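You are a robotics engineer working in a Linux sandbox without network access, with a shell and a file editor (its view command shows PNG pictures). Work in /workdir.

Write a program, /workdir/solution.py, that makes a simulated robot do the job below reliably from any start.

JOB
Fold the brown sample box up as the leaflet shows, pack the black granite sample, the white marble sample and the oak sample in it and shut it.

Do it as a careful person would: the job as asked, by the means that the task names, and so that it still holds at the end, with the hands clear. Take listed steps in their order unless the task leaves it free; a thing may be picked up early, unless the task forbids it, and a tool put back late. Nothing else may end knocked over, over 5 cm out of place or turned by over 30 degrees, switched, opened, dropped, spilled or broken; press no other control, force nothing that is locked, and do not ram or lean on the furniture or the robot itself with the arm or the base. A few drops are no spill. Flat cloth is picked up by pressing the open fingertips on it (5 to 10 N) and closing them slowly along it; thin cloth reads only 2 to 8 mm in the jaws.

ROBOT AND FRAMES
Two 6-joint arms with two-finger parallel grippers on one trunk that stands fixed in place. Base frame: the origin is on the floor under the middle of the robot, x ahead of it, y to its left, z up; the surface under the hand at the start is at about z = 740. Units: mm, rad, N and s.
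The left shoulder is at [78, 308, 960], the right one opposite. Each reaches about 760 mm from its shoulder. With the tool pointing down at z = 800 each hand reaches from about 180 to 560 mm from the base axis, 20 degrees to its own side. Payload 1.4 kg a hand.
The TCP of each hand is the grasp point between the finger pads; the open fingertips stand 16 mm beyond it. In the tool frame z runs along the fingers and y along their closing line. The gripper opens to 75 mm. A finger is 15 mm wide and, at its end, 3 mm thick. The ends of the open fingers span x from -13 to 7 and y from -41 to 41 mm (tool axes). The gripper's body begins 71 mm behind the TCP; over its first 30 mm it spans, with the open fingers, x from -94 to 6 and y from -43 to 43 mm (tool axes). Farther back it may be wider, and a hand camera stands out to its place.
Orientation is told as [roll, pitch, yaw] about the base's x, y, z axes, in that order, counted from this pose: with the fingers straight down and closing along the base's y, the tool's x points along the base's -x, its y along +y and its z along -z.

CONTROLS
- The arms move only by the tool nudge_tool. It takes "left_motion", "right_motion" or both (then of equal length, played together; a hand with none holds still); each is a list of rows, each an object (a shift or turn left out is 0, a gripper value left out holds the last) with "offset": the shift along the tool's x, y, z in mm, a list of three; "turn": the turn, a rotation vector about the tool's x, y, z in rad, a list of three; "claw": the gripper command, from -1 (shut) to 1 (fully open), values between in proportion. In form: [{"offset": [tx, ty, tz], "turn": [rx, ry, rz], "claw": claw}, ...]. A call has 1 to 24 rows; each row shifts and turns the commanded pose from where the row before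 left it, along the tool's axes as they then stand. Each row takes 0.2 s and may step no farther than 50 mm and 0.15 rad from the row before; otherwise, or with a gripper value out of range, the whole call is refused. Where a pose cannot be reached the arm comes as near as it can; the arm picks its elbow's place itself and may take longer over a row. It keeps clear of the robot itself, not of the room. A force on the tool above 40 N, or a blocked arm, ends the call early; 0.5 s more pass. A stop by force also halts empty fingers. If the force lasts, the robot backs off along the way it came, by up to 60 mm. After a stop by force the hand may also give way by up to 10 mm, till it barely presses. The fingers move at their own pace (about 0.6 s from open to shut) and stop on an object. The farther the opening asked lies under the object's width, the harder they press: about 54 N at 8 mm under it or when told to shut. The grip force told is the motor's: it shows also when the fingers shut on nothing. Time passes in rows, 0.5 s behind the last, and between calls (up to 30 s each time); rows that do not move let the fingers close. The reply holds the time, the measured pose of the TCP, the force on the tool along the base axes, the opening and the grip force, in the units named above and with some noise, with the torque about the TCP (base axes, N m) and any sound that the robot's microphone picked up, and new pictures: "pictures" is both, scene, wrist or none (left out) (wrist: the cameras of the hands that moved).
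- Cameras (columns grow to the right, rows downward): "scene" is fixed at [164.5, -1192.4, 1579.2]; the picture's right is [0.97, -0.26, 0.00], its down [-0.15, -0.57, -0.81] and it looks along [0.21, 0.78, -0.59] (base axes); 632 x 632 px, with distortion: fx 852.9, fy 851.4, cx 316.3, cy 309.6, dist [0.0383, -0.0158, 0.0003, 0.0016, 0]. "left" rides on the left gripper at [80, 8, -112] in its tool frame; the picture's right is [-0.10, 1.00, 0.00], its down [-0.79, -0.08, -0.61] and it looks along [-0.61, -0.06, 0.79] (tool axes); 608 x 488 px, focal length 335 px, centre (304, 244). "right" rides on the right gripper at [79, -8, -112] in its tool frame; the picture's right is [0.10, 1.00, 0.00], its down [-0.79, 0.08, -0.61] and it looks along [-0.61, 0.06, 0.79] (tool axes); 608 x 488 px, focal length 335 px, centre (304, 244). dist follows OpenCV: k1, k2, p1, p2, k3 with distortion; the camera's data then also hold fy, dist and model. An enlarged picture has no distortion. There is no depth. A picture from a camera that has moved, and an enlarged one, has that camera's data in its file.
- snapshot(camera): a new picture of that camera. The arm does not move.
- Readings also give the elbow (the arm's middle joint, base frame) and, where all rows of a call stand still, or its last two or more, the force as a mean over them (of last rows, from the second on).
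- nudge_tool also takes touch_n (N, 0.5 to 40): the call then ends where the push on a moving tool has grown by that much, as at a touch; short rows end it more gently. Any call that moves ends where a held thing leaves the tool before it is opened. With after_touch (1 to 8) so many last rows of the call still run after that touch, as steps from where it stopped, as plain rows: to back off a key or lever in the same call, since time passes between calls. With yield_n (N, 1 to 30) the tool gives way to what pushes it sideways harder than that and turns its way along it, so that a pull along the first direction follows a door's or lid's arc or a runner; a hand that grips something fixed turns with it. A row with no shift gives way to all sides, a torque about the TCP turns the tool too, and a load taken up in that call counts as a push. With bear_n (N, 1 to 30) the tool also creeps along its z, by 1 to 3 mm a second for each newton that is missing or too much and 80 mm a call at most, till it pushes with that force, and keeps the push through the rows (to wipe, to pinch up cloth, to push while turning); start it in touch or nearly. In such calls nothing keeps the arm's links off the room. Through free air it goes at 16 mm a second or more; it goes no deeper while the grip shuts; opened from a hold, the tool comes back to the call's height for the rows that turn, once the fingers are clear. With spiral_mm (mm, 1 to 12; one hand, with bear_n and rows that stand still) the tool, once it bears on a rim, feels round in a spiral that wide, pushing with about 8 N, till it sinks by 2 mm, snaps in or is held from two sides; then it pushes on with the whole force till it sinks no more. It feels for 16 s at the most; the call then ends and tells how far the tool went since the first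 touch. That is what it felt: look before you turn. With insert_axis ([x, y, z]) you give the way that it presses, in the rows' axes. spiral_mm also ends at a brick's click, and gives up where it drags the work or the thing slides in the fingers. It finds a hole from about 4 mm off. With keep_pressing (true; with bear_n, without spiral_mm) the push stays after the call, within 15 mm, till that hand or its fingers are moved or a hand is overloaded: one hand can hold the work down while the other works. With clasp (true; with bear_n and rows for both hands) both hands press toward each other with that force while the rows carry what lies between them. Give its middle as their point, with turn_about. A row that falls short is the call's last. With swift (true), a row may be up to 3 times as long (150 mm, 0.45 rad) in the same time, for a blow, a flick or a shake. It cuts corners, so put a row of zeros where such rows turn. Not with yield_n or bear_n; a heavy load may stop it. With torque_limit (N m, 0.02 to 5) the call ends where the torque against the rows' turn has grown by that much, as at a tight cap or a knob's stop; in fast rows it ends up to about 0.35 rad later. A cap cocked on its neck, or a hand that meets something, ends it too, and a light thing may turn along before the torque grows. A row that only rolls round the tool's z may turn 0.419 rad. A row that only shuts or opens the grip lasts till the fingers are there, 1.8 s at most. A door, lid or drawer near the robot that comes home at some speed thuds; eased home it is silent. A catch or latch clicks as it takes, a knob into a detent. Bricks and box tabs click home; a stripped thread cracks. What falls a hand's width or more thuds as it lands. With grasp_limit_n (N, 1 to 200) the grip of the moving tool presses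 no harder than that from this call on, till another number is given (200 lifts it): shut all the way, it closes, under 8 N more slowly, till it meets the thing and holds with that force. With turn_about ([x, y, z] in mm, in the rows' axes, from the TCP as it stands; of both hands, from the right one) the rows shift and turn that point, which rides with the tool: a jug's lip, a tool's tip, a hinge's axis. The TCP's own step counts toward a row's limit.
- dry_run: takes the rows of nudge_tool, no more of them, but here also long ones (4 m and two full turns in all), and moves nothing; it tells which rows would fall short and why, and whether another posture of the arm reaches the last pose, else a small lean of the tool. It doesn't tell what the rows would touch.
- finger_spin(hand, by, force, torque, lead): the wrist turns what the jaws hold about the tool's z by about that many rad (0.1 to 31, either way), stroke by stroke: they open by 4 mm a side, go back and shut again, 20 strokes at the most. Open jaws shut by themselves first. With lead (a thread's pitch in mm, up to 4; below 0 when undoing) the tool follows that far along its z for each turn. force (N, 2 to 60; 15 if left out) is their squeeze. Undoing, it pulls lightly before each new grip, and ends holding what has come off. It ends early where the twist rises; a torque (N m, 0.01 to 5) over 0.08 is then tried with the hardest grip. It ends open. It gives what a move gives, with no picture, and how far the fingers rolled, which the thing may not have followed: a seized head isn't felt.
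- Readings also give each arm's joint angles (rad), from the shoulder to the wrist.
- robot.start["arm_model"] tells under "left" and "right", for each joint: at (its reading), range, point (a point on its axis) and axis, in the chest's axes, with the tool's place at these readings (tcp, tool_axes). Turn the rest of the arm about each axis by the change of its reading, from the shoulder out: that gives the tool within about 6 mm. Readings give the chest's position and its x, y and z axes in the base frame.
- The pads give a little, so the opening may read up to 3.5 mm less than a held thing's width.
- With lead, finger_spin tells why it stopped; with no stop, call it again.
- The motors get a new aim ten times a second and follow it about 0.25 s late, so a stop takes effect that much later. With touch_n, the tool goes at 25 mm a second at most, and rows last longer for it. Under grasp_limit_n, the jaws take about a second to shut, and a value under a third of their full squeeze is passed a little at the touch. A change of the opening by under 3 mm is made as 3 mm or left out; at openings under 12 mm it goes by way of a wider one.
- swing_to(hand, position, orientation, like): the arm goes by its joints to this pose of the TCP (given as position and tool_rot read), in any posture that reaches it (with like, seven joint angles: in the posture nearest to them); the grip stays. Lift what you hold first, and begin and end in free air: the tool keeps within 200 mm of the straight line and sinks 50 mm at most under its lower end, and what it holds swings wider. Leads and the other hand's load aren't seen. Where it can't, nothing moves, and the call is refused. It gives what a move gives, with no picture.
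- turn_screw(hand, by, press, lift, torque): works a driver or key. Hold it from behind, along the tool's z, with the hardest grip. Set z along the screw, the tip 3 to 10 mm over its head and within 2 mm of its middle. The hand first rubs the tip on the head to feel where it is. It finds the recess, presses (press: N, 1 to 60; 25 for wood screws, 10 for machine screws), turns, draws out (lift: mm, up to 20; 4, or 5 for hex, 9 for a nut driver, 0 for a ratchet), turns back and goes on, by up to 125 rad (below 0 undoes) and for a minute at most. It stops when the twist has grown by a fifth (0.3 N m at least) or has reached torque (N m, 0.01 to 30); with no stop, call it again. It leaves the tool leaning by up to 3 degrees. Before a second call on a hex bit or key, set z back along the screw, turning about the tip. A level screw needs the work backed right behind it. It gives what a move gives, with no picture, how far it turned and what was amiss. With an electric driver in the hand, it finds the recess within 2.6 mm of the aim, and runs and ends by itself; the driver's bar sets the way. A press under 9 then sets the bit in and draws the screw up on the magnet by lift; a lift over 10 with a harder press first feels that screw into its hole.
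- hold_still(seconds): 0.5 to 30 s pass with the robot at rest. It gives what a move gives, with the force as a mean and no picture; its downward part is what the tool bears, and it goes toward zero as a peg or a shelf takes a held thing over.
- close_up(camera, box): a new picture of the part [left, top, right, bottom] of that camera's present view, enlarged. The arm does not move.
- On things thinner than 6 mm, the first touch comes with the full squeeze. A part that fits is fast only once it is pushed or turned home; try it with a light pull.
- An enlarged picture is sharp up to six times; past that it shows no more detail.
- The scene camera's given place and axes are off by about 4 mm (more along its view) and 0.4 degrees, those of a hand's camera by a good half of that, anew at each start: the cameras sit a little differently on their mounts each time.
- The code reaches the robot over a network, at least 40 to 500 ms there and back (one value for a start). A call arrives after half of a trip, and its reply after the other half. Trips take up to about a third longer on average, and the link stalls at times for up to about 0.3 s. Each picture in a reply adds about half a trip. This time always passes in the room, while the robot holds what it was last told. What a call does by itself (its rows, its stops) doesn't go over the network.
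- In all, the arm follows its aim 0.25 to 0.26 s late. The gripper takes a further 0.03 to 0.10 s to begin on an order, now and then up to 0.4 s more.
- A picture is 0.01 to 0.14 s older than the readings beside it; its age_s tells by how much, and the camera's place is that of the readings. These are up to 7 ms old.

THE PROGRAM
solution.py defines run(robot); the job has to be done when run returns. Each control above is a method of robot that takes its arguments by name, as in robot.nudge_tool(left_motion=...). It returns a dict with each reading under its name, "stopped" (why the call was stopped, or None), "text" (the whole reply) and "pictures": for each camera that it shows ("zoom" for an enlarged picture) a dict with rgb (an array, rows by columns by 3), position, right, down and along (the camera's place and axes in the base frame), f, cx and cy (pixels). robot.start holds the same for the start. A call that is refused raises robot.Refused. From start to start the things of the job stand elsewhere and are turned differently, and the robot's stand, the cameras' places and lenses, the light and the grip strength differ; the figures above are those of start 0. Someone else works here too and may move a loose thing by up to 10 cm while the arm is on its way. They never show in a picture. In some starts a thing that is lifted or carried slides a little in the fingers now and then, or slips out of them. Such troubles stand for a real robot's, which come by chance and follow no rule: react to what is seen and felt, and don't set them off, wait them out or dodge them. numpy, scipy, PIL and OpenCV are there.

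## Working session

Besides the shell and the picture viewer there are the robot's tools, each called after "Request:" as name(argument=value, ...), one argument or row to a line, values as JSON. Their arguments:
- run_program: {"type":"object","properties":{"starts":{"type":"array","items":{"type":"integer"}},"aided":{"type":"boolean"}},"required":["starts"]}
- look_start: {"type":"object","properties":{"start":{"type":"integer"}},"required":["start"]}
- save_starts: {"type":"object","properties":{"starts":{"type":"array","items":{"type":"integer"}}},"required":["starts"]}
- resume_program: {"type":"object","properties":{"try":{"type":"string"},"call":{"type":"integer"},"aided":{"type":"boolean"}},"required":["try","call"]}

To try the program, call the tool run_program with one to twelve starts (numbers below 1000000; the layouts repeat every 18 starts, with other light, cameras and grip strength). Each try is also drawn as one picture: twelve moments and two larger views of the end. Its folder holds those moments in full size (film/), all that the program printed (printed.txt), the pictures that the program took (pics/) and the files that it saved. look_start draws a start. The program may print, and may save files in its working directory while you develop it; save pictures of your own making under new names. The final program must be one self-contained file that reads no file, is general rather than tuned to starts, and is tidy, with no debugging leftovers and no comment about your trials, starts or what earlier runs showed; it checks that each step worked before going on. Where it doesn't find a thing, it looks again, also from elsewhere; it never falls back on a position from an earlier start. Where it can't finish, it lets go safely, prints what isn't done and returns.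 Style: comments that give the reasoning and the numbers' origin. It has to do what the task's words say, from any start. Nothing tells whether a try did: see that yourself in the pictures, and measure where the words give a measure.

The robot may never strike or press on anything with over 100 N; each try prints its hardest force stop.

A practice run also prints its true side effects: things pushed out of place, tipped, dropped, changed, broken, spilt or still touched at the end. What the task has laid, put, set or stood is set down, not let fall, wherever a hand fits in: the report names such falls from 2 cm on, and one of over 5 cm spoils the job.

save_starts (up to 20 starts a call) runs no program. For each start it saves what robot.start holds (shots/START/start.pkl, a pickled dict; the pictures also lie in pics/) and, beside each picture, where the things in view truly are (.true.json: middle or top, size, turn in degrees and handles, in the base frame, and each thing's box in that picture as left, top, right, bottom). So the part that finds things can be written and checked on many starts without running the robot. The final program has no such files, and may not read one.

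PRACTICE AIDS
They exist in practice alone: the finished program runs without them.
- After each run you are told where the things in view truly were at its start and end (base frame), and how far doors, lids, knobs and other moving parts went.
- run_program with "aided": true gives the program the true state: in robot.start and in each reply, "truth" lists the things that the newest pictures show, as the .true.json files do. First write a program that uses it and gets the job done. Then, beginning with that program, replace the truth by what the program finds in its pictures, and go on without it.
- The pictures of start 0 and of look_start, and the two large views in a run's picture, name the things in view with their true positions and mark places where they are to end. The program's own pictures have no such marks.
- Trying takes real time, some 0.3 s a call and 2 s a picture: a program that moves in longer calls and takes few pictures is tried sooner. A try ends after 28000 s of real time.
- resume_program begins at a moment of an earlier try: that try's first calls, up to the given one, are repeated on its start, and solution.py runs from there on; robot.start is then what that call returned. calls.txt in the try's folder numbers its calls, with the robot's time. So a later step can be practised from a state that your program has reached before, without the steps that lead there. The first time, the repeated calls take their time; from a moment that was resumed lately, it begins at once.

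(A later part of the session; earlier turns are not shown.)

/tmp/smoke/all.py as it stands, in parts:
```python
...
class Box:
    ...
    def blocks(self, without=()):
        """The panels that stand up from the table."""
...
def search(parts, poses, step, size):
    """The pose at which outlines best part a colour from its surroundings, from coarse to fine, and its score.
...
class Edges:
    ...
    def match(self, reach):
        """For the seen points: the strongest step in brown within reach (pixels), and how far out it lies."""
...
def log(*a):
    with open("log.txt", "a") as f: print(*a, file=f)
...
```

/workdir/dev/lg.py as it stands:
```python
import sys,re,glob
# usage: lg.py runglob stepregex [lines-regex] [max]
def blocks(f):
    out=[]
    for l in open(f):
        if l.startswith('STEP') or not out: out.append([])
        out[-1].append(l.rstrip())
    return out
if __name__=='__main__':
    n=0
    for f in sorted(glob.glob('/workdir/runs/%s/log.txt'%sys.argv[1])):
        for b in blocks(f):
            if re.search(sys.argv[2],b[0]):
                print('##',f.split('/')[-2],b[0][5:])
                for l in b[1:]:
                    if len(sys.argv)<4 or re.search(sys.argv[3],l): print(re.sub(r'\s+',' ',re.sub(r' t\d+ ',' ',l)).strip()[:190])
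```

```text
truly, at the end (base frame, mm): brown sample box middle [341.0, -74.0, 741.0], turned -173.0 degrees; brown sample box back wall middle [350.0, -156.0, 765.0], turned to 87.4 degrees (shut 90.0, open 0.0); brown sample box right lid wing middle [254.0, -89.0, 769.0], turned to 87.7 degrees (shut 90.0, open 0.0); brown sample box right side middle [249.0, -85.0, 765.0], turned to 89.4 degrees (shut 90.0, open 0.0); brown sample box lid middle [341.0, -81.0, 787.0], turned to 93.6 degrees (shut 90.0, open 0.0); sample board middle [490.0, 143.0, 746.0], turned -68.0 degrees; box leaflet middle [594.0, -242.0, 873.0], turned -87.0 degrees; brown sample box left side middle [432.0, -63.0, 765.0], turned to 89.4 degrees (shut 90.0, open 0.0); brown sample box wall top middle [331.0, 4.0, 789.0], turned to 88.8 degrees (shut 90.0, open 0.0); brown sample box front wall middle [331.0, 7.0, 765.0], turned to 89.4 degrees (shut 90.0, open 0.0); downlight board middle [659.0, 453.0, 773.0], turned 177.0 degrees; green lead middle [641.0, 489.0, 755.0]; brown sample box inner wall middle [332.0, 0.0, 766.0], turned to 90.3 degrees (shut 90.0, open 0.0); brown sample box lid flap middle [332.0, -4.0, 767.0], turned to 86.1 degrees (shut 90.0, open 0.0)
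truly, parts that move: brown sample box left side turns from 90 (shut) to 0 (open) degrees: 0 at the start, 0 to 140.6 on the way, 89.4 at the end; brown sample box front wall turns from 90 (shut) to 0 (open) degrees: -0 at the start, -0.3 to 91 on the way, 89.4 at the end; brown sample box back wall turns from 90 (shut) to 0 (open) degrees: -0 at the start, -0.9 to 90.5 on the way, 87.4 at the end; brown sample box wall top turns from 90 (shut) to 0 (open) degrees: -0 at the start, -0.1 to 90.5 on the way, 88.8 at the end; brown sample box left front ear turns from 90 (shut) to 0 (open) degrees: -0 at the start, -9.3 to 155.2 on the way, 89.6 at the end; brown sample box right side turns from 90 (shut) to 0 (open) degrees: 0 at the start, 0 to 134.5 on the way, 89.4 at the end; brown sample box left back ear turns from 90 (shut) to 0 (open) degrees: 0 at the start, -9.6 to 147.1 on the way, 89.4 at the end; brown sample box inner wall turns from 90 (shut) to 0 (open) degrees: 0 at the start, -1.3 to 108.6 on the way, 90.3 at the end
front wall: the move was cut short
DONE

start 45: the program ran to its end; ended at 1146 s after 643 calls; force stops 0; side effects: none; picture: runs/073_start45/film.png
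truly, at the start (base frame, mm): brown sample box middle [299.0, -128.0, 741.0], turned 169.0 degrees; black granite sample middle [312.0, 155.0, 762.0], turned -100.0 degrees; brown sample box inside top [298.0, -130.0, 743.0], turned 169.0 degrees; white marble sample middle [395.0, 136.0, 762.0], turned -107.0 degrees; oak sample middle [478.0, 117.0, 762.0], turned -101.0 degrees; sample board middle [395.0, 136.0, 746.0], turned -103.0 degrees; brown sample box left side middle [412.0, -149.0, 741.0], turned to 0.0 degrees (shut 90.0, open 0.0); brown sample box left back ear middle [392.0, -252.0, 741.0], turned to 0.0 degrees (shut 90.0, open 0.0); brown sample box back wall middle [279.0, -231.0, 741.0], turned to -0.0 degrees (shut 90.0, open 0.0); brown sample box inner wall middle [328.0, 28.0, 741.0], turned to 0.0 degrees (shut 90.0, open 0.0); brown sample box left front ear middle [431.0, -44.0, 741.0], turned to -0.0 degrees (shut 90.0, open 0.0); brown sample box front wall middle [318.0, -24.0, 741.0], turned to -0.0 degrees (shut 90.0, open 0.0); brown sample box wall top middle [323.0, 2.0, 741.0], turned to -0.0 degrees (shut 90.0, open 0.0); brown sample box left lid wing middle [363.0, -352.0, 741.0], turned to 0.0 degrees (shut 90.0, open 0.0); brown sample box lid middle [261.0, -330.0, 741.0], turned to 0.0 degrees (shut 90.0, open 0.0); box leaflet middle [621.0, -235.0, 873.0], turned -109.0 degrees
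truly, at the end (base frame, mm): brown sample box inside top [330.0, -22.0, 743.0], turned -178.0 degrees; green plug middle [464.0, 449.0, 758.0], turned 177.0 degrees; blue plug middle [507.0, 482.0, 758.0], turned 169.0 degrees; sample board middle [395.0, 136.0, 746.0], turned -103.0 degrees; brown sample box back wall middle [333.0, -103.0, 765.0], turned to 87.4 degrees (shut 90.0, open 0.0); brown sample box wall top middle [327.0, 58.0, 789.0], turned to 89.9 degrees (shut 90.0, open 0.0); brown sample box front wall middle [327.0, 61.0, 765.0], turned to 89.4 degrees (shut 90.0, open 0.0); brown sample box inner wall middle [327.0, 54.0, 765.0], turned to 89.2 degrees (shut 90.0, open 0.0); brown sample box lid flap middle [327.0, 49.0, 765.0], turned to 85.3 degrees (shut 90.0, open 0.0); box leaflet middle [625.0, -236.0, 873.0], turned -109.0 degrees; brown sample box lid middle [330.0, -28.0, 786.0], turned to 94.3 degrees (shut 90.0, open 0.0); brown sample box right lid wing middle [243.0, -29.0, 768.0], turned to 89.5 degrees (shut 90.0, open 0.0); brown sample box right side middle [238.0, -24.0, 765.0], turned to 89.5 degrees (shut 90.0, open 0.0); brown sample box left lid wing middle [415.0, -22.0, 768.0], turned to 95.9 degrees (shut 90.0, open 0.0); brown sample box left side middle [422.0, -17.0, 765.0], turned to 89.5 degrees (shut 90.0, open 0.0); downlight board middle [671.0, 394.0, 773.0], turned 175.0 degrees
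truly, parts that move: brown sample box left side turns from 90 (shut) to 0 (open) degrees: 0 at the start, 0 to 137.5 on the way, 89.5 at the end; brown sample box left back ear turns from 90 (shut) to 0 (open) degrees: 0 at the start, -4.5 to 147.2 on the way, 89.4 at the end; brown sample box back wall turns from 90 (shut) to 0 (open) degrees: -0 at the start, -1.2 to 90.5 on the way, 87.4 at the end; brown sample box inner wall turns from 90 (shut) to 0 (open) degrees: 0 at the start, -0.1 to 108.6 on the way, 89.2 at the end; brown sample box left front ear turns from 90 (shut) to 0 (open) degrees: -0 at the start, -4.3 to 153.7 on the way, 89.6 at the end; brown sample box front wall turns from 90 (shut) to 0 (open) degrees: -0 at the start, -0.1 to 92 on the way, 89.4 at the end; brown sample box wall top turns from 90 (shut) to 0 (open) degrees: -0 at the start, -0 to 96.5 on the way, 89.9 at the end; brown sample box left lid wing turns from 90 (shut) to 0 (open) degrees: 0 at the start, 0 to 162.8 on the way, 95.9 at the end
DONE

start 48: the program ran to its end; ended at 1078 s after 586 calls; force stops 1, the hardest at 68 N; side effects: none; picture: runs/073_start48/film.png
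truly, at the start (base frame, mm): brown sample box middle [350.0, -50.0, 741.0], turned 139.0 degrees; black granite sample middle [443.0, 251.0, 762.0], turned -131.0 degrees; brown sample box inside top [349.0, -51.0, 743.0], turned 139.0 degrees; white marble sample middle [504.0, 193.0, 762.0], turned -138.0 degrees; oak sample middle [566.0, 134.0, 762.0], turned -132.0 degrees; brown sample box back wall middle [282.0, -129.0, 741.0], turned to -0.0 degrees (shut 90.0, open 0.0); brown sample box left back ear middle [369.0, -204.0, 741.0], turned to 0.0 degrees (shut 90.0, open 0.0); brown sample box left side middle [438.0, -125.0, 741.0], turned to 0.0 degrees (shut 90.0, open 0.0); brown sample box right side middle [263.0, 26.0, 741.0], turned to 0.0 degrees (shut 90.0, open 0.0); brown sample box lid middle [216.0, -205.0, 741.0], turned to -0.0 degrees (shut 90.0, open 0.0); brown sample box right front ear middle [334.0, 107.0, 741.0], turned to -0.0 degrees (shut 90.0, open 0.0); brown sample box front wall middle [419.0, 30.0, 741.0], turned to -0.0 degrees (shut 90.0, open 0.0); brown sample box left lid wing middle [294.0, -276.0, 741.0], turned to 0.0 degrees (shut 90.0, open 0.0); brown sample box wall top middle [437.0, 50.0, 741.0], turned to -0.0 degrees (shut 90.0, open 0.0); brown sample box left front ear middle [508.0, -44.0, 741.0], turned to -0.0 degrees (shut 90.0, open 0.0); sample board middle [504.0, 193.0, 746.0], turned -134.0 degrees
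truly, at the end (base frame, mm): green plug middle [519.0, 526.0, 758.0], turned 176.0 degrees; brown sample box wall top middle [334.0, 80.0, 789.0], turned to 90.3 degrees (shut 90.0, open 0.0); brown sample box front wall middle [334.0, 84.0, 765.0], turned to 89.4 degrees (shut 90.0, open 0.0); sample board middle [504.0, 193.0, 746.0], turned -134.0 degrees; brown sample box inner wall middle [335.0, 77.0, 765.0], turned to 88.8 degrees (shut 90.0, open 0.0); brown sample box lid flap middle [336.0, 72.0, 767.0], turned to 86.1 degrees (shut 90.0, open 0.0); brown sample box back wall middle [364.0, -78.0, 765.0], turned to 87.4 degrees (shut 90.0, open 0.0); blue plug middle [563.0, 559.0, 758.0], turned 168.0 degrees; brown sample box lid middle [350.0, -4.0, 787.0], turned to 93.5 degrees (shut 90.0, open 0.0); box leaflet middle [634.0, -190.0, 873.0], turned -96.0 degrees; brown sample box left side middle [439.0, 20.0, 765.0], turned to 89.3 degrees (shut 90.0, open 0.0)
truly, parts that move: brown sample box back wall turns from 90 (shut) to 0 (open) degrees: -0 at the start, -1.2 to 90.5 on the way, 87.4 at the end; brown sample box left back ear turns from 90 (shut) to 0 (open) degrees: 0 at the start, -5.6 to 153.2 on the way, 89.4 at the end; brown sample box left side turns from 90 (shut) to 0 (open) degrees: 0 at the start, 0 to 138.2 on the way, 89.3 at the end; brown sample box right side turns from 90 (shut) to 0 (open) degrees: 0 at the start, 0 to 137.2 on the way, 89.7 at the end; brown sample box lid turns from 90 (shut) to 0 (open) degrees: -0 at the start, -0.3 to 93.5 on the way, 93.5 at the end; brown sample box right front ear turns from 90 (shut) to 0 (open) degrees: -0 at the start, -3.7 to 159.5 on the way, 89.6 at the end; brown sample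 box front wall turns from 90 (shut) to 0 (open) degrees: -0 at the start, -0 to 90.8 on the way, 89.4 at the end; brown sample box left lid wing turns from 90 (shut) to 0 (open) degrees: 0 at the start, 0 to 154 on the way, 90.9 at the end
front wall: the move was cut short
DONE

start 38: the program ran to its end; ended at 1174 s after 624 calls; force stops 0; side effects: none; picture: runs/073_start38/film.png
truly, at the start (base frame, mm): brown sample box middle [307.0, -81.0, 741.0], turned -176.0 degrees; black granite sample middle [512.0, 237.0, 762.0], turned 99.0 degrees; brown sample box inside top [307.0, -83.0, 743.0], turned -176.0 degrees; white marble sample middle [428.0, 228.0, 762.0], turned 92.0 degrees; oak sample middle [343.0, 220.0, 762.0], turned 98.0 degrees; brown sample box front wall middle [300.0, 24.0, 741.0], turned to -0.0 degrees (shut 90.0, open 0.0); brown sample box wall top middle [298.0, 51.0, 741.0], turned to -0.0 degrees (shut 90.0, open 0.0); brown sample box right side middle [192.0, -89.0, 741.0], turned to 0.0 degrees (shut 90.0, open 0.0); brown sample box right front ear middle [185.0, 19.0, 741.0], turned to -0.0 degrees (shut 90.0, open 0.0); brown sample box inner wall middle [297.0, 77.0, 741.0], turned to 0.0 degrees (shut 90.0, open 0.0); brown sample box back wall middle [313.0, -186.0, 741.0], turned to -0.0 degrees (shut 90.0, open 0.0); brown sample box left side middle [422.0, -74.0, 741.0], turned to 0.0 degrees (shut 90.0, open 0.0); brown sample box left front ear middle [415.0, 33.0, 741.0], turned to -0.0 degrees (shut 90.0, open 0.0); brown sample box right back ear middle [198.0, -193.0, 741.0], turned to 0.0 degrees (shut 90.0, open 0.0); brown sample box left back ear middle [428.0, -179.0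, 741.0], turned to 0.0 degrees (shut 90.0, open 0.0); sample board middle [428.0, 228.0, 746.0], turned 96.0 degrees
truly, at the end (base frame, mm): brown sample box middle [337.0, -34.0, 741.0], turned -171.0 degrees; sample board middle [428.0, 228.0, 746.0], turned 96.0 degrees; brown sample box right back ear middle [284.0, -121.0, 765.0], turned to 89.4 degrees (shut 90.0, open 0.0); brown sample box back wall middle [349.0, -116.0, 765.0], turned to 87.3 degrees (shut 90.0, open 0.0); brown sample box wall top middle [325.0, 44.0, 789.0], turned to 85.8 degrees (shut 90.0, open 0.0); brown sample box front wall middle [324.0, 47.0, 765.0], turned to 89.4 degrees (shut 90.0, open 0.0); brown sample box right lid wing middle [251.0, -51.0, 771.0], turned to 88.5 degrees (shut 90.0, open 0.0); brown sample box inner wall middle [325.0, 40.0, 766.0], turned to 93.3 degrees (shut 90.0, open 0.0); brown sample box right side middle [246.0, -48.0, 765.0], turned to 89.2 degrees (shut 90.0, open 0.0); brown sample box lid flap middle [326.0, 36.0, 770.0], turned to 87.0 degrees (shut 90.0, open 0.0); brown sample box right front ear middle [263.0, 34.0, 765.0], turned to 89.6 degrees (shut 90.0, open 0.0); brown sample box lid middle [338.0, -41.0, 789.0], turned to 92.6 degrees (shut 90.0, open 0.0); brown sample box left side middle [427.0, -20.0, 765.0], turned to 89.2 degrees (shut 90.0, open 0.0)
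truly, parts that move: brown sample box front wall turns from 90 (shut) to 0 (open) degrees: -0 at the start, -0.1 to 90.9 on the way, 89.4 at the end; brown sample box wall top turns from 90 (shut) to 0 (open) degrees: -0 at the start, -0 to 87.7 on the way, 85.8 at the end; brown sample box right side turns from 90 (shut) to 0 (open) degrees: 0 at the start, 0 to 136 on the way, 89.2 at the end; brown sample box right front ear turns from 90 (shut) to 0 (open) degrees: -0 at the start, -1.9 to 160.6 on the way, 89.6 at the end; brown sample box inner wall turns from 90 (shut) to 0 (open) degrees: 0 at the start, -0.6 to 125.1 on the way, 93.3 at the end; brown sample box back wall turns from 90 (shut) to 0 (open) degrees: -0 at the start, -1.1 to 90.5 on the way, 87.3 at the end; brown sample box left side turns from 90 (shut) to 0 (open) degrees: 0 at the start, 0 to 139.5 on the way, 89.2 at the end; brown sample box left front ear turns from 90 (shut) to 0 (open) degrees: -0 at the start, -10.5 to 156.5 on the way, 89.6 at the end
near back ear: the move was cut short
DONE

start 47: the program ran to its end; ended at 1143 s after 616 calls; force stops 1, the hardest at 48 N; side effects: none; picture: runs/073_start47/film.png
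truly, at the start (base frame, mm): brown sample box middle [393.0, -106.0, 741.0], turned 155.0 degrees; black granite sample middle [568.0, 302.0, 762.0], turned 129.0 degrees; brown sample box inside top [392.0, -107.0, 743.0], turned 155.0 degrees; white marble sample middle [500.0, 251.0, 762.0], turned 122.0 degrees; oak sample middle [431.0, 201.0, 762.0], turned 128.0 degrees; brown sample box right side middle [288.0, -57.0, 741.0], turned to 0.0 degrees (shut 90.0, open 0.0); brown sample box right front ear middle [333.0, 40.0, 741.0], turned to -0.0 degrees (shut 90.0, open 0.0); brown sample box right back ear middle [244.0, -153.0, 741.0], turned to 0.0 degrees (shut 90.0, open 0.0); brown sample box front wall middle [437.0, -10.0, 741.0], turned to -0.0 degrees (shut 90.0, open 0.0); brown sample box wall top middle [448.0, 14.0, 741.0], turned to -0.0 degrees (shut 90.0, open 0.0); brown sample box back wall middle [348.0, -201.0, 741.0], turned to -0.0 degrees (shut 90.0, open 0.0); brown sample box inner wall middle [459.0, 38.0, 741.0], turned to 0.0 degrees (shut 90.0, open 0.0); brown sample box right lid wing middle [210.0, -251.0, 741.0], turned to 0.0 degrees (shut 90.0, open 0.0); brown sample box left side middle [497.0, -154.0, 741.0], turned to 0.0 degrees (shut 90.0, open 0.0); brown sample box lid middle [306.0, -292.0, 741.0], turned to -0.0 degrees (shut 90.0, open 0.0); sample board middle [500.0, 251.0, 746.0], turned 126.0 degrees
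truly, at the end (base frame, mm): sample board middle [499.0, 251.0, 746.0], turned 126.0 degrees; brown sample box back wall middle [332.0, -122.0, 765.0], turned to 87.3 degrees (shut 90.0, open 0.0); green plug middle [484.0, 594.0, 758.0], turned -174.0 degrees; brown sample box right lid wing middle [236.0, -54.0, 770.0], turned to 87.6 degrees (shut 90.0, open 0.0); brown sample box wall top middle [313.0, 38.0, 789.0], turned to 90.1 degrees (shut 90.0, open 0.0); brown sample box right side middle [231.0, -51.0, 765.0], turned to 89.2 degrees (shut 90.0, open 0.0); brown sample box lid middle [323.0, -47.0, 788.0], turned to 92.9 degrees (shut 90.0, open 0.0); brown sample box front wall middle [313.0, 42.0, 765.0], turned to 89.4 degrees (shut 90.0, open 0.0); brown sample box inner wall middle [313.0, 35.0, 765.0], turned to 89.0 degrees (shut 90.0, open 0.0); brown sample box lid flap middle [314.0, 30.0, 769.0], turned to 86.7 degrees (shut 90.0, open 0.0); blue plug middle [522.0, 633.0, 758.0], turned 178.0 degrees; brown sample box left side middle [414.0, -29.0, 765.0], turned to 89.2 degrees (shut 90.0, open 0.0)
truly, parts that move: brown sample box right side turns from 90 (shut) to 0 (open) degrees: 0 at the start, 0 to 138.5 on the way, 89.2 at the end; brown sample box right front ear turns from 90 (shut) to 0 (open) degrees: -0 at the start, -5.8 to 162.2 on the way, 89.6 at the end; brown sample box right back ear turns from 90 (shut) to 0 (open) degrees: 0 at the start, -6 to 151.8 on the way, 89.4 at the end; brown sample box front wall turns from 90 (shut) to 0 (open) degrees: -0 at the start, -0 to 90.9 on the way, 89.4 at the end; brown sample box wall top turns from 90 (shut) to 0 (open) degrees: -0 at the start, -0 to 90.7 on the way,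 90.1 at the end; brown sample box back wall turns from 90 (shut) to 0 (open) degrees: -0 at the start, -1 to 90.5 on the way, 87.3 at the end; brown sample box inner wall turns from 90 (shut) to 0 (open) degrees: 0 at the start, -1.4 to 108.4 on the way, 89 at the end; brown sample box right lid wing turns from 90 (shut) to 0 (open) degrees: 0 at the start, 0 to 146.5 on the way, 87.6 at the end
front wall: the move was cut short
DONE

start 49: the program ran to its end; ended at 981 s after 576 calls; force stops 0; side effects: none; picture: runs/073_start49/film.png
truly, at the start (base frame, mm): brown sample box middle [374.0, -187.0, 741.0], turned -164.0 degrees; black granite sample middle [281.0, 143.0, 762.0], turned -47.0 degrees; brown sample box inside top [374.0, -188.0, 743.0], turned -164.0 degrees; white marble sample middle [346.0, 197.0, 762.0], turned -54.0 degrees; oak sample middle [411.0, 251.0, 762.0], turned -48.0 degrees; brown sample box front wall middle [345.0, -85.0, 741.0], turned to -0.0 degrees (shut 90.0, open 0.0); brown sample box wall top middle [337.0, -60.0, 741.0], turned to -0.0 degrees (shut 90.0, open 0.0); brown sample box inner wall middle [330.0, -34.0, 741.0], turned to 0.0 degrees (shut 90.0, open 0.0); brown sample box right front ear middle [233.0, -115.0, 741.0], turned to -0.0 degrees (shut 90.0, open 0.0); brown sample box right side middle [263.0, -218.0, 741.0], turned to 0.0 degrees (shut 90.0, open 0.0); sample board middle [346.0, 197.0, 746.0], turned -50.0 degrees; brown sample box left front ear middle [455.0, -52.0, 741.0], turned to -0.0 degrees (shut 90.0, open 0.0); brown sample box left side middle [484.0, -155.0, 741.0], turned to 0.0 degrees (shut 90.0, open 0.0); brown sample box back wall middle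 [402.0, -288.0, 741.0], turned to -0.0 degrees (shut 90.0, open 0.0); brown sample box right back ear middle [292.0, -319.0, 741.0], turned to 0.0 degrees (shut 90.0, open 0.0); brown sample box left back ear middle [513.0, -256.0, 741.0], turned to 0.0 degrees (shut 90.0, open 0.0)
truly, at the end (base frame, mm): brown sample box middle [336.0, -34.0, 741.0], turned -171.0 degrees; brown sample box inside top [337.0, -35.0, 743.0], turned -171.0 degrees; sample board middle [346.0, 197.0, 746.0], turned -50.0 degrees; green plug middle [499.0, 531.0, 758.0], turned 180.0 degrees; brown sample box back wall middle [350.0, -115.0, 765.0], turned to 87.4 degrees (shut 90.0, open 0.0); blue plug middle [541.0, 566.0, 758.0], turned 172.0 degrees; brown sample box wall top middle [324.0, 44.0, 789.0], turned to 82.9 degrees (shut 90.0, open 0.0); brown sample box front wall middle [323.0, 47.0, 765.0], turned to 89.4 degrees (shut 90.0, open 0.0); brown sample box right lid wing middle [253.0, -52.0, 768.0], turned to 95.5 degrees (shut 90.0, open 0.0); brown sample box inner wall middle [324.0, 40.0, 766.0], turned to 96.1 degrees (shut 90.0, open 0.0); brown sample box right side middle [246.0, -48.0, 765.0], turned to 89.5 degrees (shut 90.0, open 0.0); brown sample box lid flap middle [325.0, 36.0, 765.0], turned to 85.5 degrees (shut 90.0, open 0.0); brown sample box lid middle [338.0, -41.0, 786.0], turned to 94.2 degrees (shut 90.0, open 0.0); brown sample box left side middle [427.0, -19.0, 765.0], turned to 89.5 degrees (shut 90.0, open 0.0)
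truly, parts that move: brown sample box front wall turns from 90 (shut) to 0 (open) degrees: -0 at the start, -0.1 to 92.1 on the way, 89.4 at the end; brown sample box wall top turns from 90 (shut) to 0 (open) degrees: -0 at the start, -0 to 84.3 on the way, 82.9 at the end; brown sample box inner wall turns from 90 (shut) to 0 (open) degrees: 0 at the start, 0 to 114.2 on the way, 96.1 at the end; brown sample box right front ear turns from 90 (shut) to 0 (open) degrees: -0 at the start, -0.9 to 161.1 on the way, 89.6 at the end; brown sample box right side turns from 90 (shut) to 0 (open) degrees: 0 at the start, 0 to 135.1 on the way, 89.5 at the end; brown sample box left front ear turns from 90 (shut) to 0 (open) degrees: -0 at the start, -7.8 to 153.9 on the way, 89.6 at the end; brown sample box left side turns from 90 (shut) to 0 (open) degrees: 0 at the start, 0 to 138.2 on the way, 89.5 at the end; brown sample box back wall turns from 90 (shut) to 0 (open) degrees: -0 at the start, -0.3 to 90.5 on the way, 87.4 at the end
near back ear: the move was cut short
DONE

start 53: the program ran to its end; ended at 1121 s after 621 calls; force stops 0; side effects: none; picture: runs/073_start53/film.png
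truly, at the start (base frame, mm): brown sample box middle [481.0, -121.0, 741.0], turned -172.0 degrees; black granite sample middle [634.0, 201.0, 762.0], turned 70.0 degrees; brown sample box inside top [482.0, -123.0, 743.0], turned -172.0 degrees; white marble sample middle [555.0, 234.0, 762.0], turned 63.0 degrees; oak sample middle [477.0, 267.0, 762.0], turned 69.0 degrees; brown sample box right front ear middle [352.0, -31.0, 741.0], turned to -0.0 degrees (shut 90.0, open 0.0); brown sample box right side middle [367.0, -138.0, 741.0], turned to 0.0 degrees (shut 90.0, open 0.0); brown sample box front wall middle [466.0, -17.0, 741.0], turned to -0.0 degrees (shut 90.0, open 0.0); brown sample box wall top middle [463.0, 10.0, 741.0], turned to -0.0 degrees (shut 90.0, open 0.0); brown sample box right back ear middle [382.0, -241.0, 741.0], turned to 0.0 degrees (shut 90.0, open 0.0); brown sample box inner wall middle [459.0, 36.0, 741.0], turned to 0.0 degrees (shut 90.0, open 0.0); brown sample box back wall middle [496.0, -225.0, 741.0], turned to -0.0 degrees (shut 90.0, open 0.0); brown sample box left front ear middle [580.0, 1.0, 741.0], turned to -0.0 degrees (shut 90.0, open 0.0); brown sample box right lid wing middle [407.0, -342.0, 741.0], turned to 0.0 degrees (shut 90.0, open 0.0); brown sample box left side middle [595.0, -105.0, 741.0], turned to 0.0 degrees (shut 90.0, open 0.0); brown sample box lid middle [511.0, -324.0, 741.0], turned to 0.0 degrees (shut 90.0, open 0.0)
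truly, at the end (base frame, mm): brown sample box wall top middle [390.0, 128.0, 789.0], turned to 89.7 degrees (shut 90.0, open 0.0); brown sample box front wall middle [389.0, 131.0, 765.0], turned to 89.4 degrees (shut 90.0, open 0.0); brown sample box inner wall middle [390.0, 124.0, 765.0], turned to 89.4 degrees (shut 90.0, open 0.0); brown sample box lid flap middle [390.0, 120.0, 765.0], turned to 85.4 degrees (shut 90.0, open 0.0); sample board middle [556.0, 234.0, 746.0], turned 67.0 degrees; brown sample box lid middle [391.0, 43.0, 786.0], turned to 94.2 degrees (shut 90.0, open 0.0); green plug middle [569.0, 579.0, 758.0], turned -175.0 degrees; brown sample box back wall middle [392.0, -33.0, 765.0], turned to 87.4 degrees (shut 90.0, open 0.0); brown sample box left side middle [483.0, 51.0, 765.0], turned to 89.5 degrees (shut 90.0, open 0.0); blue plug middle [608.0, 617.0, 758.0], turned 177.0 degrees
truly, parts that move: brown sample box right front ear turns from 90 (shut) to 0 (open) degrees: -0 at the start, -5.6 to 158.4 on the way, 89.6 at the end; brown sample box right side turns from 90 (shut) to 0 (open) degrees: 0 at the start, 0 to 137.2 on the way, 89.5 at the end; brown sample box front wall turns from 90 (shut) to 0 (open) degrees: -0 at the start, -0.1 to 91 on the way, 89.4 at the end; brown sample box wall top turns from 90 (shut) to 0 (open) degrees: -0 at the start, -0.1 to 89.9 on the way, 89.7 at the end; brown sample box right back ear turns from 90 (shut) to 0 (open) degrees: 0 at the start, -5.5 to 155.7 on the way, 89.4 at the end; brown sample box inner wall turns from 90 (shut) to 0 (open) degrees: 0 at the start, 0 to 109.7 on the way, 89.4 at the end; brown sample box back wall turns from 90 (shut) to 0 (open) degrees: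 -0 at the start, -1 to 90.5 on the way, 87.4 at the end; brown sample box left front ear turns from 90 (shut) to 0 (open) degrees: -0 at the start, -11.6 to 156.3 on the way, 89.6 at the end
oak sample: the oak sample has slipped out
DONE
```

```bash
cd /workdir
tail -qn1 runs/073*/log.txt | tr '\n' ';'; cat > dev/sum.py <<'EOF'
import sys,re,glob,itertools
sys.path.insert(0,'/workdir/dev'); from lg import blocks
for f in sorted(glob.glob('/workdir/runs/%s/log.txt'%sys.argv[1])):
    out=[]
    for b in blocks(f):
        m=re.match(r'STEP (.*) call (\d+)',b[0]); t='\n'.join(b)
        if not m: out.append(('survey','s'*(t.count(' cal ')//2))); continue
        ab=''.join(w[0] for w in m[1].split()) if ' ' in m[1] else m[1]
        s=re.search(r'site \[(.*?)\] \[(.*?)\]',t); moved=s and s[1].split()!=s[2].split()
        out.append((ab,('c' if moved else '.')+('M' if 'Moved' in t else 'F'+m[2] if 'FAILED' in t else '')))
    print(f.split('start')[1].split('/')[0],' '.join(k+''.join(x[1] for x in g) for k,g in itertools.groupby(out,lambda o:o[0])))
EOF
echo; python3 dev/sum.py '073*'; grep -H "! " runs/073*/log.txt | grep -v "! dry" | sed 's/runs.073_start//; s/.log.txt: */ /' | cut -c1-230; grep -h "! dry" runs/073*/log.txt | cut -c1-140 | sed 's/[0-9]\+/N/g' | sort | uniq -c | sort -rn | head -5
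```

```text
END real 3244 sim 1686 cpu 96;END real 2439 sim 1174 cpu 81;END real 2877 sim 1457 cpu 69;END real 2029 sim 972 cpu 56;END real 816 sim 472 cpu 31;END real 985 sim 602 cpu 37;END real 2322 sim 1146 cpu 48;END real 2236 sim 1143 cpu 66;END real 2126 sim 1078 cpu 63;END real 1931 sim 981 cpu 47;END real 1273 sim 738 cpu 62;END real 2272 sim 1121 cpu 59;
36 surveys fs..... ns... fbec. nbe. ffe. nfe. uns. top. ufsc fwc....c...... nw..... flap.. bwc. bs. ws. os. lid.
38 surveys fs... nsc... fbe. nbe.F193. ffe. nfe. uns. top. ufsc fw...... nw... flap. bwc. bs. ws. os. lid.
41 surveys fs.... nsc... fbec. nbe. ffe. nfe. uns. top. ufsc. fw.F330 unsc. fwc...c... nw.c... flap. bw. bs. ws. os. lid.
42 surveys fs... ns.... fbec. nbe. ffe. nfe. uns. top. ufsc fw. unsc.c fwc. unsc
43 surveys fs.... nsc... fbec. nbe.F213.F236.F258.F280.F302.F326
44 surveys fs.... nsc..F172... fbe. nbe.F258.F284.F295c.F331c.F369.F389
45 surveys fs.... nsc... fbe. nbe. ffe. nfe. uns. top. ufsc fw....c. nwc..... flap. bwc. bs. ws. os. lid.
47 surveys fs... ns... fbec. nbe. ffe. nfe. uns. topc. fw.F291..... nw..c. flap. bw. bs.M. ws. os. lid.
48 surveys fs... ns... fbec. nbe. ffe. nfe. uns. top. ufsc fw.F286...c. nwc... flap. bw. bs. ws. os. lid.
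49 surveys fs... ns... fbec. nbe.F198. ffe. nfe. uns. top. ufsc fw.... nw... flap. bwc. bs. ws. os. lid..
50 surveys fscc...c. ns... fbe. nbe. ffe. nfe. uns. topc. ufs.c.cF382cF411cF440cF469
53 surveys fsc.c... nscc... fbec. nbe. ffe. nfe. uns. top. ufsc fw.... nwc... flap. bw. bs. ws. os.F552. lid.
36 371 t809  l(58,76,13.3) e(-2,-2,9) w9.1 g54 F31 top91 inner90 fs89 ns89 box(4,-5,-2)^0 ! heard: click, click
38 197 t358  r(-121,-124,66.9) e(-1,0,1) w0.0 g40 F0  ! right hand out of reach, approached as far as the arm can: row 10 (row 10: the arm would meet the robot's body
38 380 t678  l(-62,68,17.3) e(-1,-2,-0) w28.0 g0 F24 top81 inner98 fs89 ! heard: click, click
41 363 t711  l(-59,81,18.9) e(1,3,2) w12.4 g0 F3 fs92 ffe84 nfe87 ! stopped in row 2 (left hand): the force on the tool passed its limit at 47 N (the readings are from after the 
41 441 t862  l(-55,75,12.1) e(5,-3,-1) w9.7 g7 F27 top90 inner90 fs89 ns89 box(-6,-1,1)^0 ! heard: click, click
44 38 t54   ! left hand out of reach, approached as far as the arm can: row 15 (row 15: the arm would meet the other arm; sh
44 179 t311  r(-110,16,8.5) e(-12,-0,-13) w56.8 g3 F3 ns17 ! stopped in row 5 (right hand): the force on the tool passed its limit at 40 N (the readings are from after the
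44 289 t499  r(-121,-128,72.0) e(3,-3,4) w0.0 g37 F2  ! right hand out of reach, approached as far as the arm can: row 11 (row 11: the arm would meet the robot's body
45 348 t611  l(-52,76,14.0) e(8,-2,3) w9.1 g22 F28 top80 inner100 ! heard: click, click
47 323 t574  l(-59,80,19.7) e(1,2,1) w11.5 g0 F3 fs92 ffe86 ns83 ! stopped in row 2 (left hand): the force on the tool passed its limit at 48 N (the readings are from after the 
47 368 t667  l(-54,76,12.6) e(6,-2,-1) w9.3 g57 F28 top91 inner90 ! heard: click, click
48 306 t538  l(-66,81,19.0) e(-6,4,2) w8.8 g0 F3 fs92 nfe83 ! stopped in row 2 (left hand): the force on the tool passed its limit at 68 N (the readings are from after the 
48 352 t638  l(-52,76,12.0) e(8,-2,-0) w9.7 g3 F26 top89 inner91 fs89 ns89 ! heard: click, click
49 204 t358  r(-122,-129,67.2) e(-0,-5,2) w0.0 g38 F-1  ! right hand out of reach, approached as far as the arm can: row 12 (row 12: the arm would meet the robot's body
49 333 t562  l(-53,73,10.8) e(7,-5,-2) w9.9 g3 F27 top80 inner100 fs89 ! heard: click, click
53 372 t669  l(-55,74,17.1) e(5,-4,2) w9.9 g3 F25 top89 inner92 fs89 ns89 box(-2,-3,0)^0 ! heard: click, click
     38    ! dry left hand would fall short: row N (row N: the arm would meet the robot's body; short by N.N mm and N.N rad; no clear posture r
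     34    ! dry right hand would fall short: row N (row N: the arm would meet the robot's body; short by N.N mm and N.N rad; no clear posture r
     24    ! dry right hand would fall short: row N (row N: the arm would meet the robot's body; short by N.N mm and N.N rad; no clear posture rea
     19    ! dry right hand would fall short: row N (row N: the arm would meet the robot's body; short by N.N mm and N.N rad; no clear posture re
     15    ! dry right hand would fall short: row N (row N: the arm would meet the robot's body; short by N.N mm and N.N rad; no clear posture 
```

```bash
cd /workdir && python3 dev/lg.py '073_start48' '^STEP front wall call 286' | cut -c1-130 | head -24; python3 dev/lg.py '073_start47' '^STEP front wall call 291' | cut -c1-120 | sed -n 10,36p; grep -n "^306\b\|^ *306" runs/073_start48/calls.txt | cut -c1-600
```

```text
## 073_start48 front wall call 286 t500
stance left 41
288 r(1,-68,76.3) e(1,-2,0) w60.5 g0 F-1
290 l(48,187,68.5) e(-2,-1,-1) w0.0 g38 F-3
glance l [-2.4 -1.4 -0.1] 0.98
292 r(4,-67,14.3) e(1,-1,1) w60.5 g0 F3
293 r(0,-67,5.0) e(-2,-2,3) w60.5 g0 F8
294 r(-0,-67,3.9) e(-1,-0,0) w60.5 g0 F18
295 l(49,191,6.3) e(-1,-1,-1) w0.0 g38 F4
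296 l(52,106,67.7) e(2,31,44) w55.6 g0 F1 top10 inner1
297 l(52,81,21.9) e(2,6,-2) w28.6 g0 F1
298 l(-68,74,18.9) e(-8,4,8) w28.6 g0 F6 fs87 ffe88
299 l(-72,77,16.9) e(-12,7,-1) w28.6 g0 F8 fs92
300 l(-71,75,15.5) e(-11,6,-1) w28.4 g0 F23
301 l(-73,77,15.7) e(-13,7,-1) w37.3 g0 F22
302 l(-66,70,25.3) e(-6,0,3) w37.4 g0 F-3 fs83 ffe87
303 l(-60,78,21.1) e(-0,0,-1) w2.3 g27 F-0 ffe86
304 l(-60,78,19.4) e(0,-0,2) w2.3 g27 F17
305 l(-60,77,18.7) e(0,-1,2) w2.3 g27 F25
306 l(-66,81,19.0) e(-6,4,2) w8.8 g0 F3 fs92 nfe83 ! stopped in row 2 (left hand): the force on the tool passed its limit at 68 N 
FAILED Failed('the move was cut short') ['do_step', 'roll_front', 'press', 'play']
307 l(-68,83,17.7) e(-0,0,0) w28.8 g0 F-1 ffe93
308 l(-67,83,114.0) e(0,0,-6) w28.8 g0 F-4 fs83 ffe87
309 r(0,-67,5.3) e(0,0,1) w75.1 g0 F0
301 l(51,102,70.5) e(1,27,46) w56.4 g0 F2 top7 inner0
302 l(50,81,20.1) e(-0,6,-4) w29.4 g0 F1
303 l(-68,73,20.3) e(-8,3,9) w29.1 g0 F5
304 l(-74,75,16.8) e(-14,5,-2) w29.1 g0 F9 fs92
305 l(-74,74,15.7) e(-14,4,-3) w29.1 g0 F23
306 l(-75,75,15.7) e(-15,5,-3) w36.9 g0 F23
307 l(-68,68,26.5) e(-8,-2,3) w37.2 g0 F-3 fs83
308 l(-63,77,23.7) e(-3,-1,0) w2.2 g57 F0 ffe84 nfe90
309 l(-64,76,21.5) e(-4,-2,2) w2.5 g25 F15 fs86 ffe82 ns84 nfe88
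310 l(-63,75,19.9) e(-3,-2,2) w2.5 g26 F23 fs92 ffe78 ns86
311 l(-61,81,16.9) e(-1,3,-1) w8.7 g0 F24 ns84 nfe80
312 l(-63,87,17.3) e(-3,9,-1) w21.4 g0 F25 ns83
313 l(-59,84,22.1) e(1,6,-1) w21.7 g0 F-4 fs83 ffe80
314 l(-56,78,23.9) e(4,0,1) w2.5 g24 F1 ffe82 nfe89
315 l(-58,77,21.9) e(2,-1,3) w2.5 g25 F13 ns84 nfe87
316 l(-58,76,20.9) e(2,-1,3) w2.5 g25 F24 fs86 ffe79 ns86
317 l(-59,80,15.9) e(1,2,-2) w8.7 g0 F24 fs92 ffe84 ns83 nfe85
318 l(-60,85,15.9) e(-0,7,-2) w21.1 g0 F24
319 l(-58,83,21.6) e(2,5,-2) w21.7 g0 F-3 fs83
320 l(-57,79,22.2) e(3,1,-1) w2.5 g24 F0 nfe89
321 l(-58,76,20.4) e(2,-2,1) w2.5 g24 F14
322 l(-58,76,19.7) e(2,-2,1) w2.5 g24 F23 fs86 ffe82 ns84 nfe88
323 l(-59,80,19.7) e(1,2,1) w11.5 g0 F3 fs92 ffe86 ns83 ! stopped in row 2 (left hand): the force on the tool passed its
FAILED Failed('the move was cut short') ['do_step', 'roll_front', 'press', 'play']
324 l(-60,80,18.0) e(-0,-1,0) w31.6 g0 F-0 ffe96
325 l(-59,81,114.4) e(1,-0,-6) w31.6 g0 F-3 fs83 ffe86
326 r(3,-67,5.2) e(1,-1,1) w75.0 g0 F1
306:306 538.5 s nudge_tool
```

```bash
cd /workdir && cat > dev/rolls.py <<'EOF'
import sys,re,glob
sys.path.insert(0,'/workdir/dev'); from lg import blocks
for f in sorted(glob.glob('/workdir/runs/%s/log.txt'%sys.argv[1])):
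    ang={}
    for b in blocks(f):
        roll=b[0].startswith('STEP front wall') and any('stance' in l for l in b); seq=[]; k=-99
        a0=dict(ang)
        for l in b:
            if 'glance' in l: k=0
            if l.startswith('     '):
                k+=1; new=re.findall(r' ([a-z]{2,})(-?\d+)(?= |$)',l)
                for n,v in new: ang[n]=int(v)
                x=re.search(r'\((.*?)\) e\((.*?)\) w([\d.]+)',l)
                if x and 4<=k<=int(sys.argv[2]): seq.append('(%s)%s'%(x[1],'/'.join(str(ang.get(n,0)) for n in ('front','top','inner'))))
        if roll: print(f.split('start')[1].split('/')[0],b[0].split()[4],' '.join('%s%d'%(n,a0.get(n,0)) for n in ('top','inner','fs','ns','ffe','nfe')),*seq,'n%d'%k,'CLICK'*('click' in ''.join(b)))
EOF
python3 dev/rolls.py '073*' 7
```

```text
36 335 top11 inner0 fs82 ns80 ffe78 nfe89 (-0,194,7.7)0/11/0 (3,107,66.2)71/28/9 (6,59,55.8)95/59/15 (4,59,52.7)92/56/33 n38 CLICK
38 300 top13 inner0 fs83 ns80 ffe88 nfe90 (48,193,5.1)0/13/0 (49,108,69.6)68/34/8 (51,66,41.5)91/40/72 (51,70,37.9)91/36/80 n56 
38 365 top73 inner106 fs88 ns88 ffe90 nfe90 (46,193,5.5)90/73/106 (53,79,30.4)90/72/107 (50,82,19.3)90/72/107 (-60,71,19.5)90/72/107 n19 CLICK
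41 330 top8 inner-1 fs84 ns80 ffe81 nfe88 (50,192,5.6)0/8/-1 (51,103,71.8)0/10/1 (50,82,19.7)0/10/1 (-67,74,18.6)0/10/1 n34 
41 418 top10 inner1 fs84 ns80 ffe87 nfe87 (48,195,4.3)0/10/1 (51,93,61.7)80/36/6 (50,65,45.4)91/49/52 (50,67,35.0)91/45/74 n23 CLICK
42 297 top12 inner0 fs80 ns80 ffe76 nfe92 (1,195,4.8)0/12/0 (2,105,70.9)65/39/10 (4,53,53.3)93/62/19 (1,61,41.5)90/81/20 n54 
42 417 top57 inner44 fs80 ns80 ffe87 nfe88 (13,187,19.1)42/57/44 (-4,74,34.8)72/62/46 (3,62,36.3)81/62/46 (5,68,45.4)85/33/76 n54 
45 308 top16 inner0 fs82 ns80 ffe82 nfe91 (45,191,10.7)0/16/0 (51,107,63.6)70/34/8 (53,61,48.7)92/61/25 (55,69,34.4)91/69/50 n38 CLICK
47 291 top6 inner-1 fs83 ns83 ffe80 nfe92 (48,192,4.2)0/6/-1 (51,102,70.5)0/7/0 (50,81,20.1)0/7/0 (-68,73,20.3)0/7/0 n38 
47 345 top7 inner0 fs83 ns83 ffe86 nfe88 (49,194,6.1)0/7/0 (48,109,66.5)57/47/12 (48,65,43.6)91/47/60 (48,70,36.1)91/52/69 n22 CLICK
48 286 top8 inner-1 fs83 ns82 ffe87 nfe90 (49,191,6.3)0/8/-1 (52,106,67.7)0/10/1 (52,81,21.9)0/10/1 (-68,74,18.9)0/10/1 n26 
48 328 top10 inner1 fs83 ns82 ffe87 nfe83 (49,193,6.2)0/10/1 (48,107,67.8)60/46/11 (49,66,41.4)90/44/68 (50,71,36.0)90/46/76 n23 CLICK
49 309 top14 inner0 fs82 ns80 ffe79 nfe90 (-2,193,9.3)0/14/0 (-4,110,61.8)71/33/8 (-3,62,49.1)92/68/17 (-1,72,43.4)91/64/41 n25 CLICK
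53 350 top15 inner0 fs85 ns82 ffe81 nfe89 (-1,193,5.3)0/15/0 (0,107,68.5)68/34/9 (1,64,44.4)91/43/64 (1,69,38.8)91/48/68 n21 CLICK
```

```bash
cd /workdir && python3 dev/lg.py '073*' '^STEP top' 'look' | grep -o "top[0-9-]* .*cpu" | cut -c1-60 | tr '\n' ';'; echo; python3 dev/lg.py '073_start38' '^STEP front wall call 300' | cut -c1-110 | sed -n 11,36p;  python3 dev/lg.py '073_start42' '^STEP front wall call 297' | cut -c1-110 | sed -n 11,30p
```

```text
top14 | err [ 2.8 3.1 -0.5] top3 ffe8 ns-3 nfe6 cpu;top14 | err [2.8 3. 0.6] ns-3 nfe3 nbe3 cpu;top11 | err [2.4 1.9 0.3] top3 fs-4 ffe7 cpu;top14 | err [1.8 1.1 0.2] ffe12 nfe5 cpu;top18 | err [ 0. 1.5 -0.5] fs-3 ffe4 ns-3 cpu;top10 | err [ 0.3 0.3 -0.3] top4 ffe8 ns-3 nfe4 cpu;top10 | err [ 0.5 -1.6 -0.1] top3 fs-10 ns-3 nfe3 cpu;top16 | err [-0.5 0.4 0.2] ffe7 nfe3 cpu;top14 | err [1.2 3.2 0.5] fs-3 ffe5 ns-3 nfe3 cpu;top16 | err [1.6 1.5 0.1] ffe7 nbe3 cpu;
311 l(51,66,41.5) e(1,-9,17) w29.0 g3 F8 front91 top40 inner72 ffe94 ns83 nfe94
312 l(51,70,37.9) e(1,2,2) w48.0 g0 F10 top36 inner80
313 l(51,71,35.1) e(1,2,3) w45.0 g0 F13 top31 inner91 ffe93 nfe93
314 l(51,74,31.6) e(1,4,3) w45.2 g1 F17 front89 top33 inner98 ffe90 nfe90
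315 l(52,72,4.0) e(2,0,-22) w41.8 g3 F12 top37 inner108 fs85 ns85
316 l(20,71,9.3) e(80,1,-2) w30.0 g2 F0 top36 inner114 SLIP
317 l(-11,67,4.0) e(49,-3,-7) w30.0 g3 F8 r(-1,-67,4.0) e(-4,1,0) w59.5 g0 F18 top34 inner115 fs86
318 l(-11,67,2.6) e(49,-3,-0) w28.5 g8 F24 inner118
319 l(-13,68,-2.0) e(47,-2,-4) w28.2 g6 F30
320 l(-17,69,0.3) e(43,-1,-2) w36.5 g0 F30 inner113
321 l(-25,64,10.6) e(35,-6,4) w37.0 g3 F0 front88 top26 inner111
322 l(-28,71,4.9) e(32,-7,-2) w20.5 g21 F-0 front90 top38 inner125 ns87
323 l(-28,73,1.8) e(32,-5,-1) w14.5 g24 F21 top50 inner122
324 l(-29,75,-2.2) e(31,-3,-4) w13.5 g25 F28 top52 fs88
325 l(-30,76,-1.7) e(30,-2,-4) w11.2 g21 F29 top56 inner121
326 l(-30,80,0.9) e(30,2,-1) w21.5 g0 F29 inner119
327 l(-28,76,7.2) e(32,-2,0) w22.2 g0 F1 top52 inner117
328 l(-28,77,6.8) e(32,-1,-0) w8.8 g31 F1 top58 inner122
329 l(-28,76,3.3) e(32,-2,0) w8.8 g31 F21
330 l(-29,77,-0.9) e(31,-1,-3) w8.8 g31 F29 top59
331 l(-30,77,0.2) e(30,-1,-2) w9.5 g4 F28 top61 inner118
332 l(-32,82,1.6) e(28,4,-0) w21.8 g0 F30 top62 inner116 ns88
333 l(-30,77,8.2) e(30,-1,1) w22.2 g0 F2 top58 inner113
334 l(-29,77,8.0) e(31,-1,1) w8.8 g34 F1 top59 inner120
335 l(-29,76,4.9) e(32,-2,2) w8.5 g34 F22
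336 l(-30,77,1.1) e(30,-1,-1) w8.5 g34 F29
307 l(1,195,4.8) e(1,3,-2) w0.0 g38 F4
308 l(2,105,70.9) e(2,30,47) w56.0 g0 F3 front65 top39 inner10 fs77 ffe82
309 l(4,53,53.3) e(4,-22,29) w29.3 g0 F9 front93 top62 inner19 fs82 ffe112 ns82 nfe112
310 l(1,61,41.5) e(1,-6,-6) w51.5 g1 F6 front90 top81 inner20 fs89 ffe97 ns89 nfe97
311 l(-11,75,8.0) e(-11,7,-28) w48.6 g1 F6 front88 top97 inner57 fs90 ffe90 ns90 nfe90
312 l(16,66,5.1) e(-44,-4,-6) w30.6 g4 F10 top96 ns92
313 l(16,65,7.8) e(-44,-5,4) w28.2 g3 F4 inner60 SLIP
314 l(16,67,4.5) e(-44,-3,1) w28.2 g3 F26 r(5,-70,0.2) e(1,-1,0) w59.5 g0 F19
315 l(15,71,-1.8) e(-45,1,-5) w28.3 g4 F33
316 l(17,68,-0.4) e(-43,-2,-3) w36.5 g0 F34 inner51
317 l(31,64,13.6) e(-29,-6,6) w36.0 g4 F0 top91 inner54 ns89
318 l(48,70,16.0) e(-12,-9,8) w21.0 g23 F3 inner68
319 l(48,69,15.1) e(-12,-9,11) w20.8 g23 F23
320 l(47,73,8.9) e(-13,-5,6) w20.6 g22 F31 inner69
321 l(47,73,8.5) e(-13,-5,5) w19.5 g47 F30 top88 inner74
322 l(47,72,8.2) e(-13,-5,5) w21.8 g11 F31 top94 inner66
323 l(49,69,15.7) e(-11,-9,8) w21.6 g11 F2
324 l(49,69,16.0) e(-11,-9,8) w20.3 g21 F2 top89 inner72
325 l(49,69,15.0) e(-11,-9,11) w20.3 g26 F22
326 l(47,73,8.6) e(-13,-5,6) w20.2 g26 F31
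```

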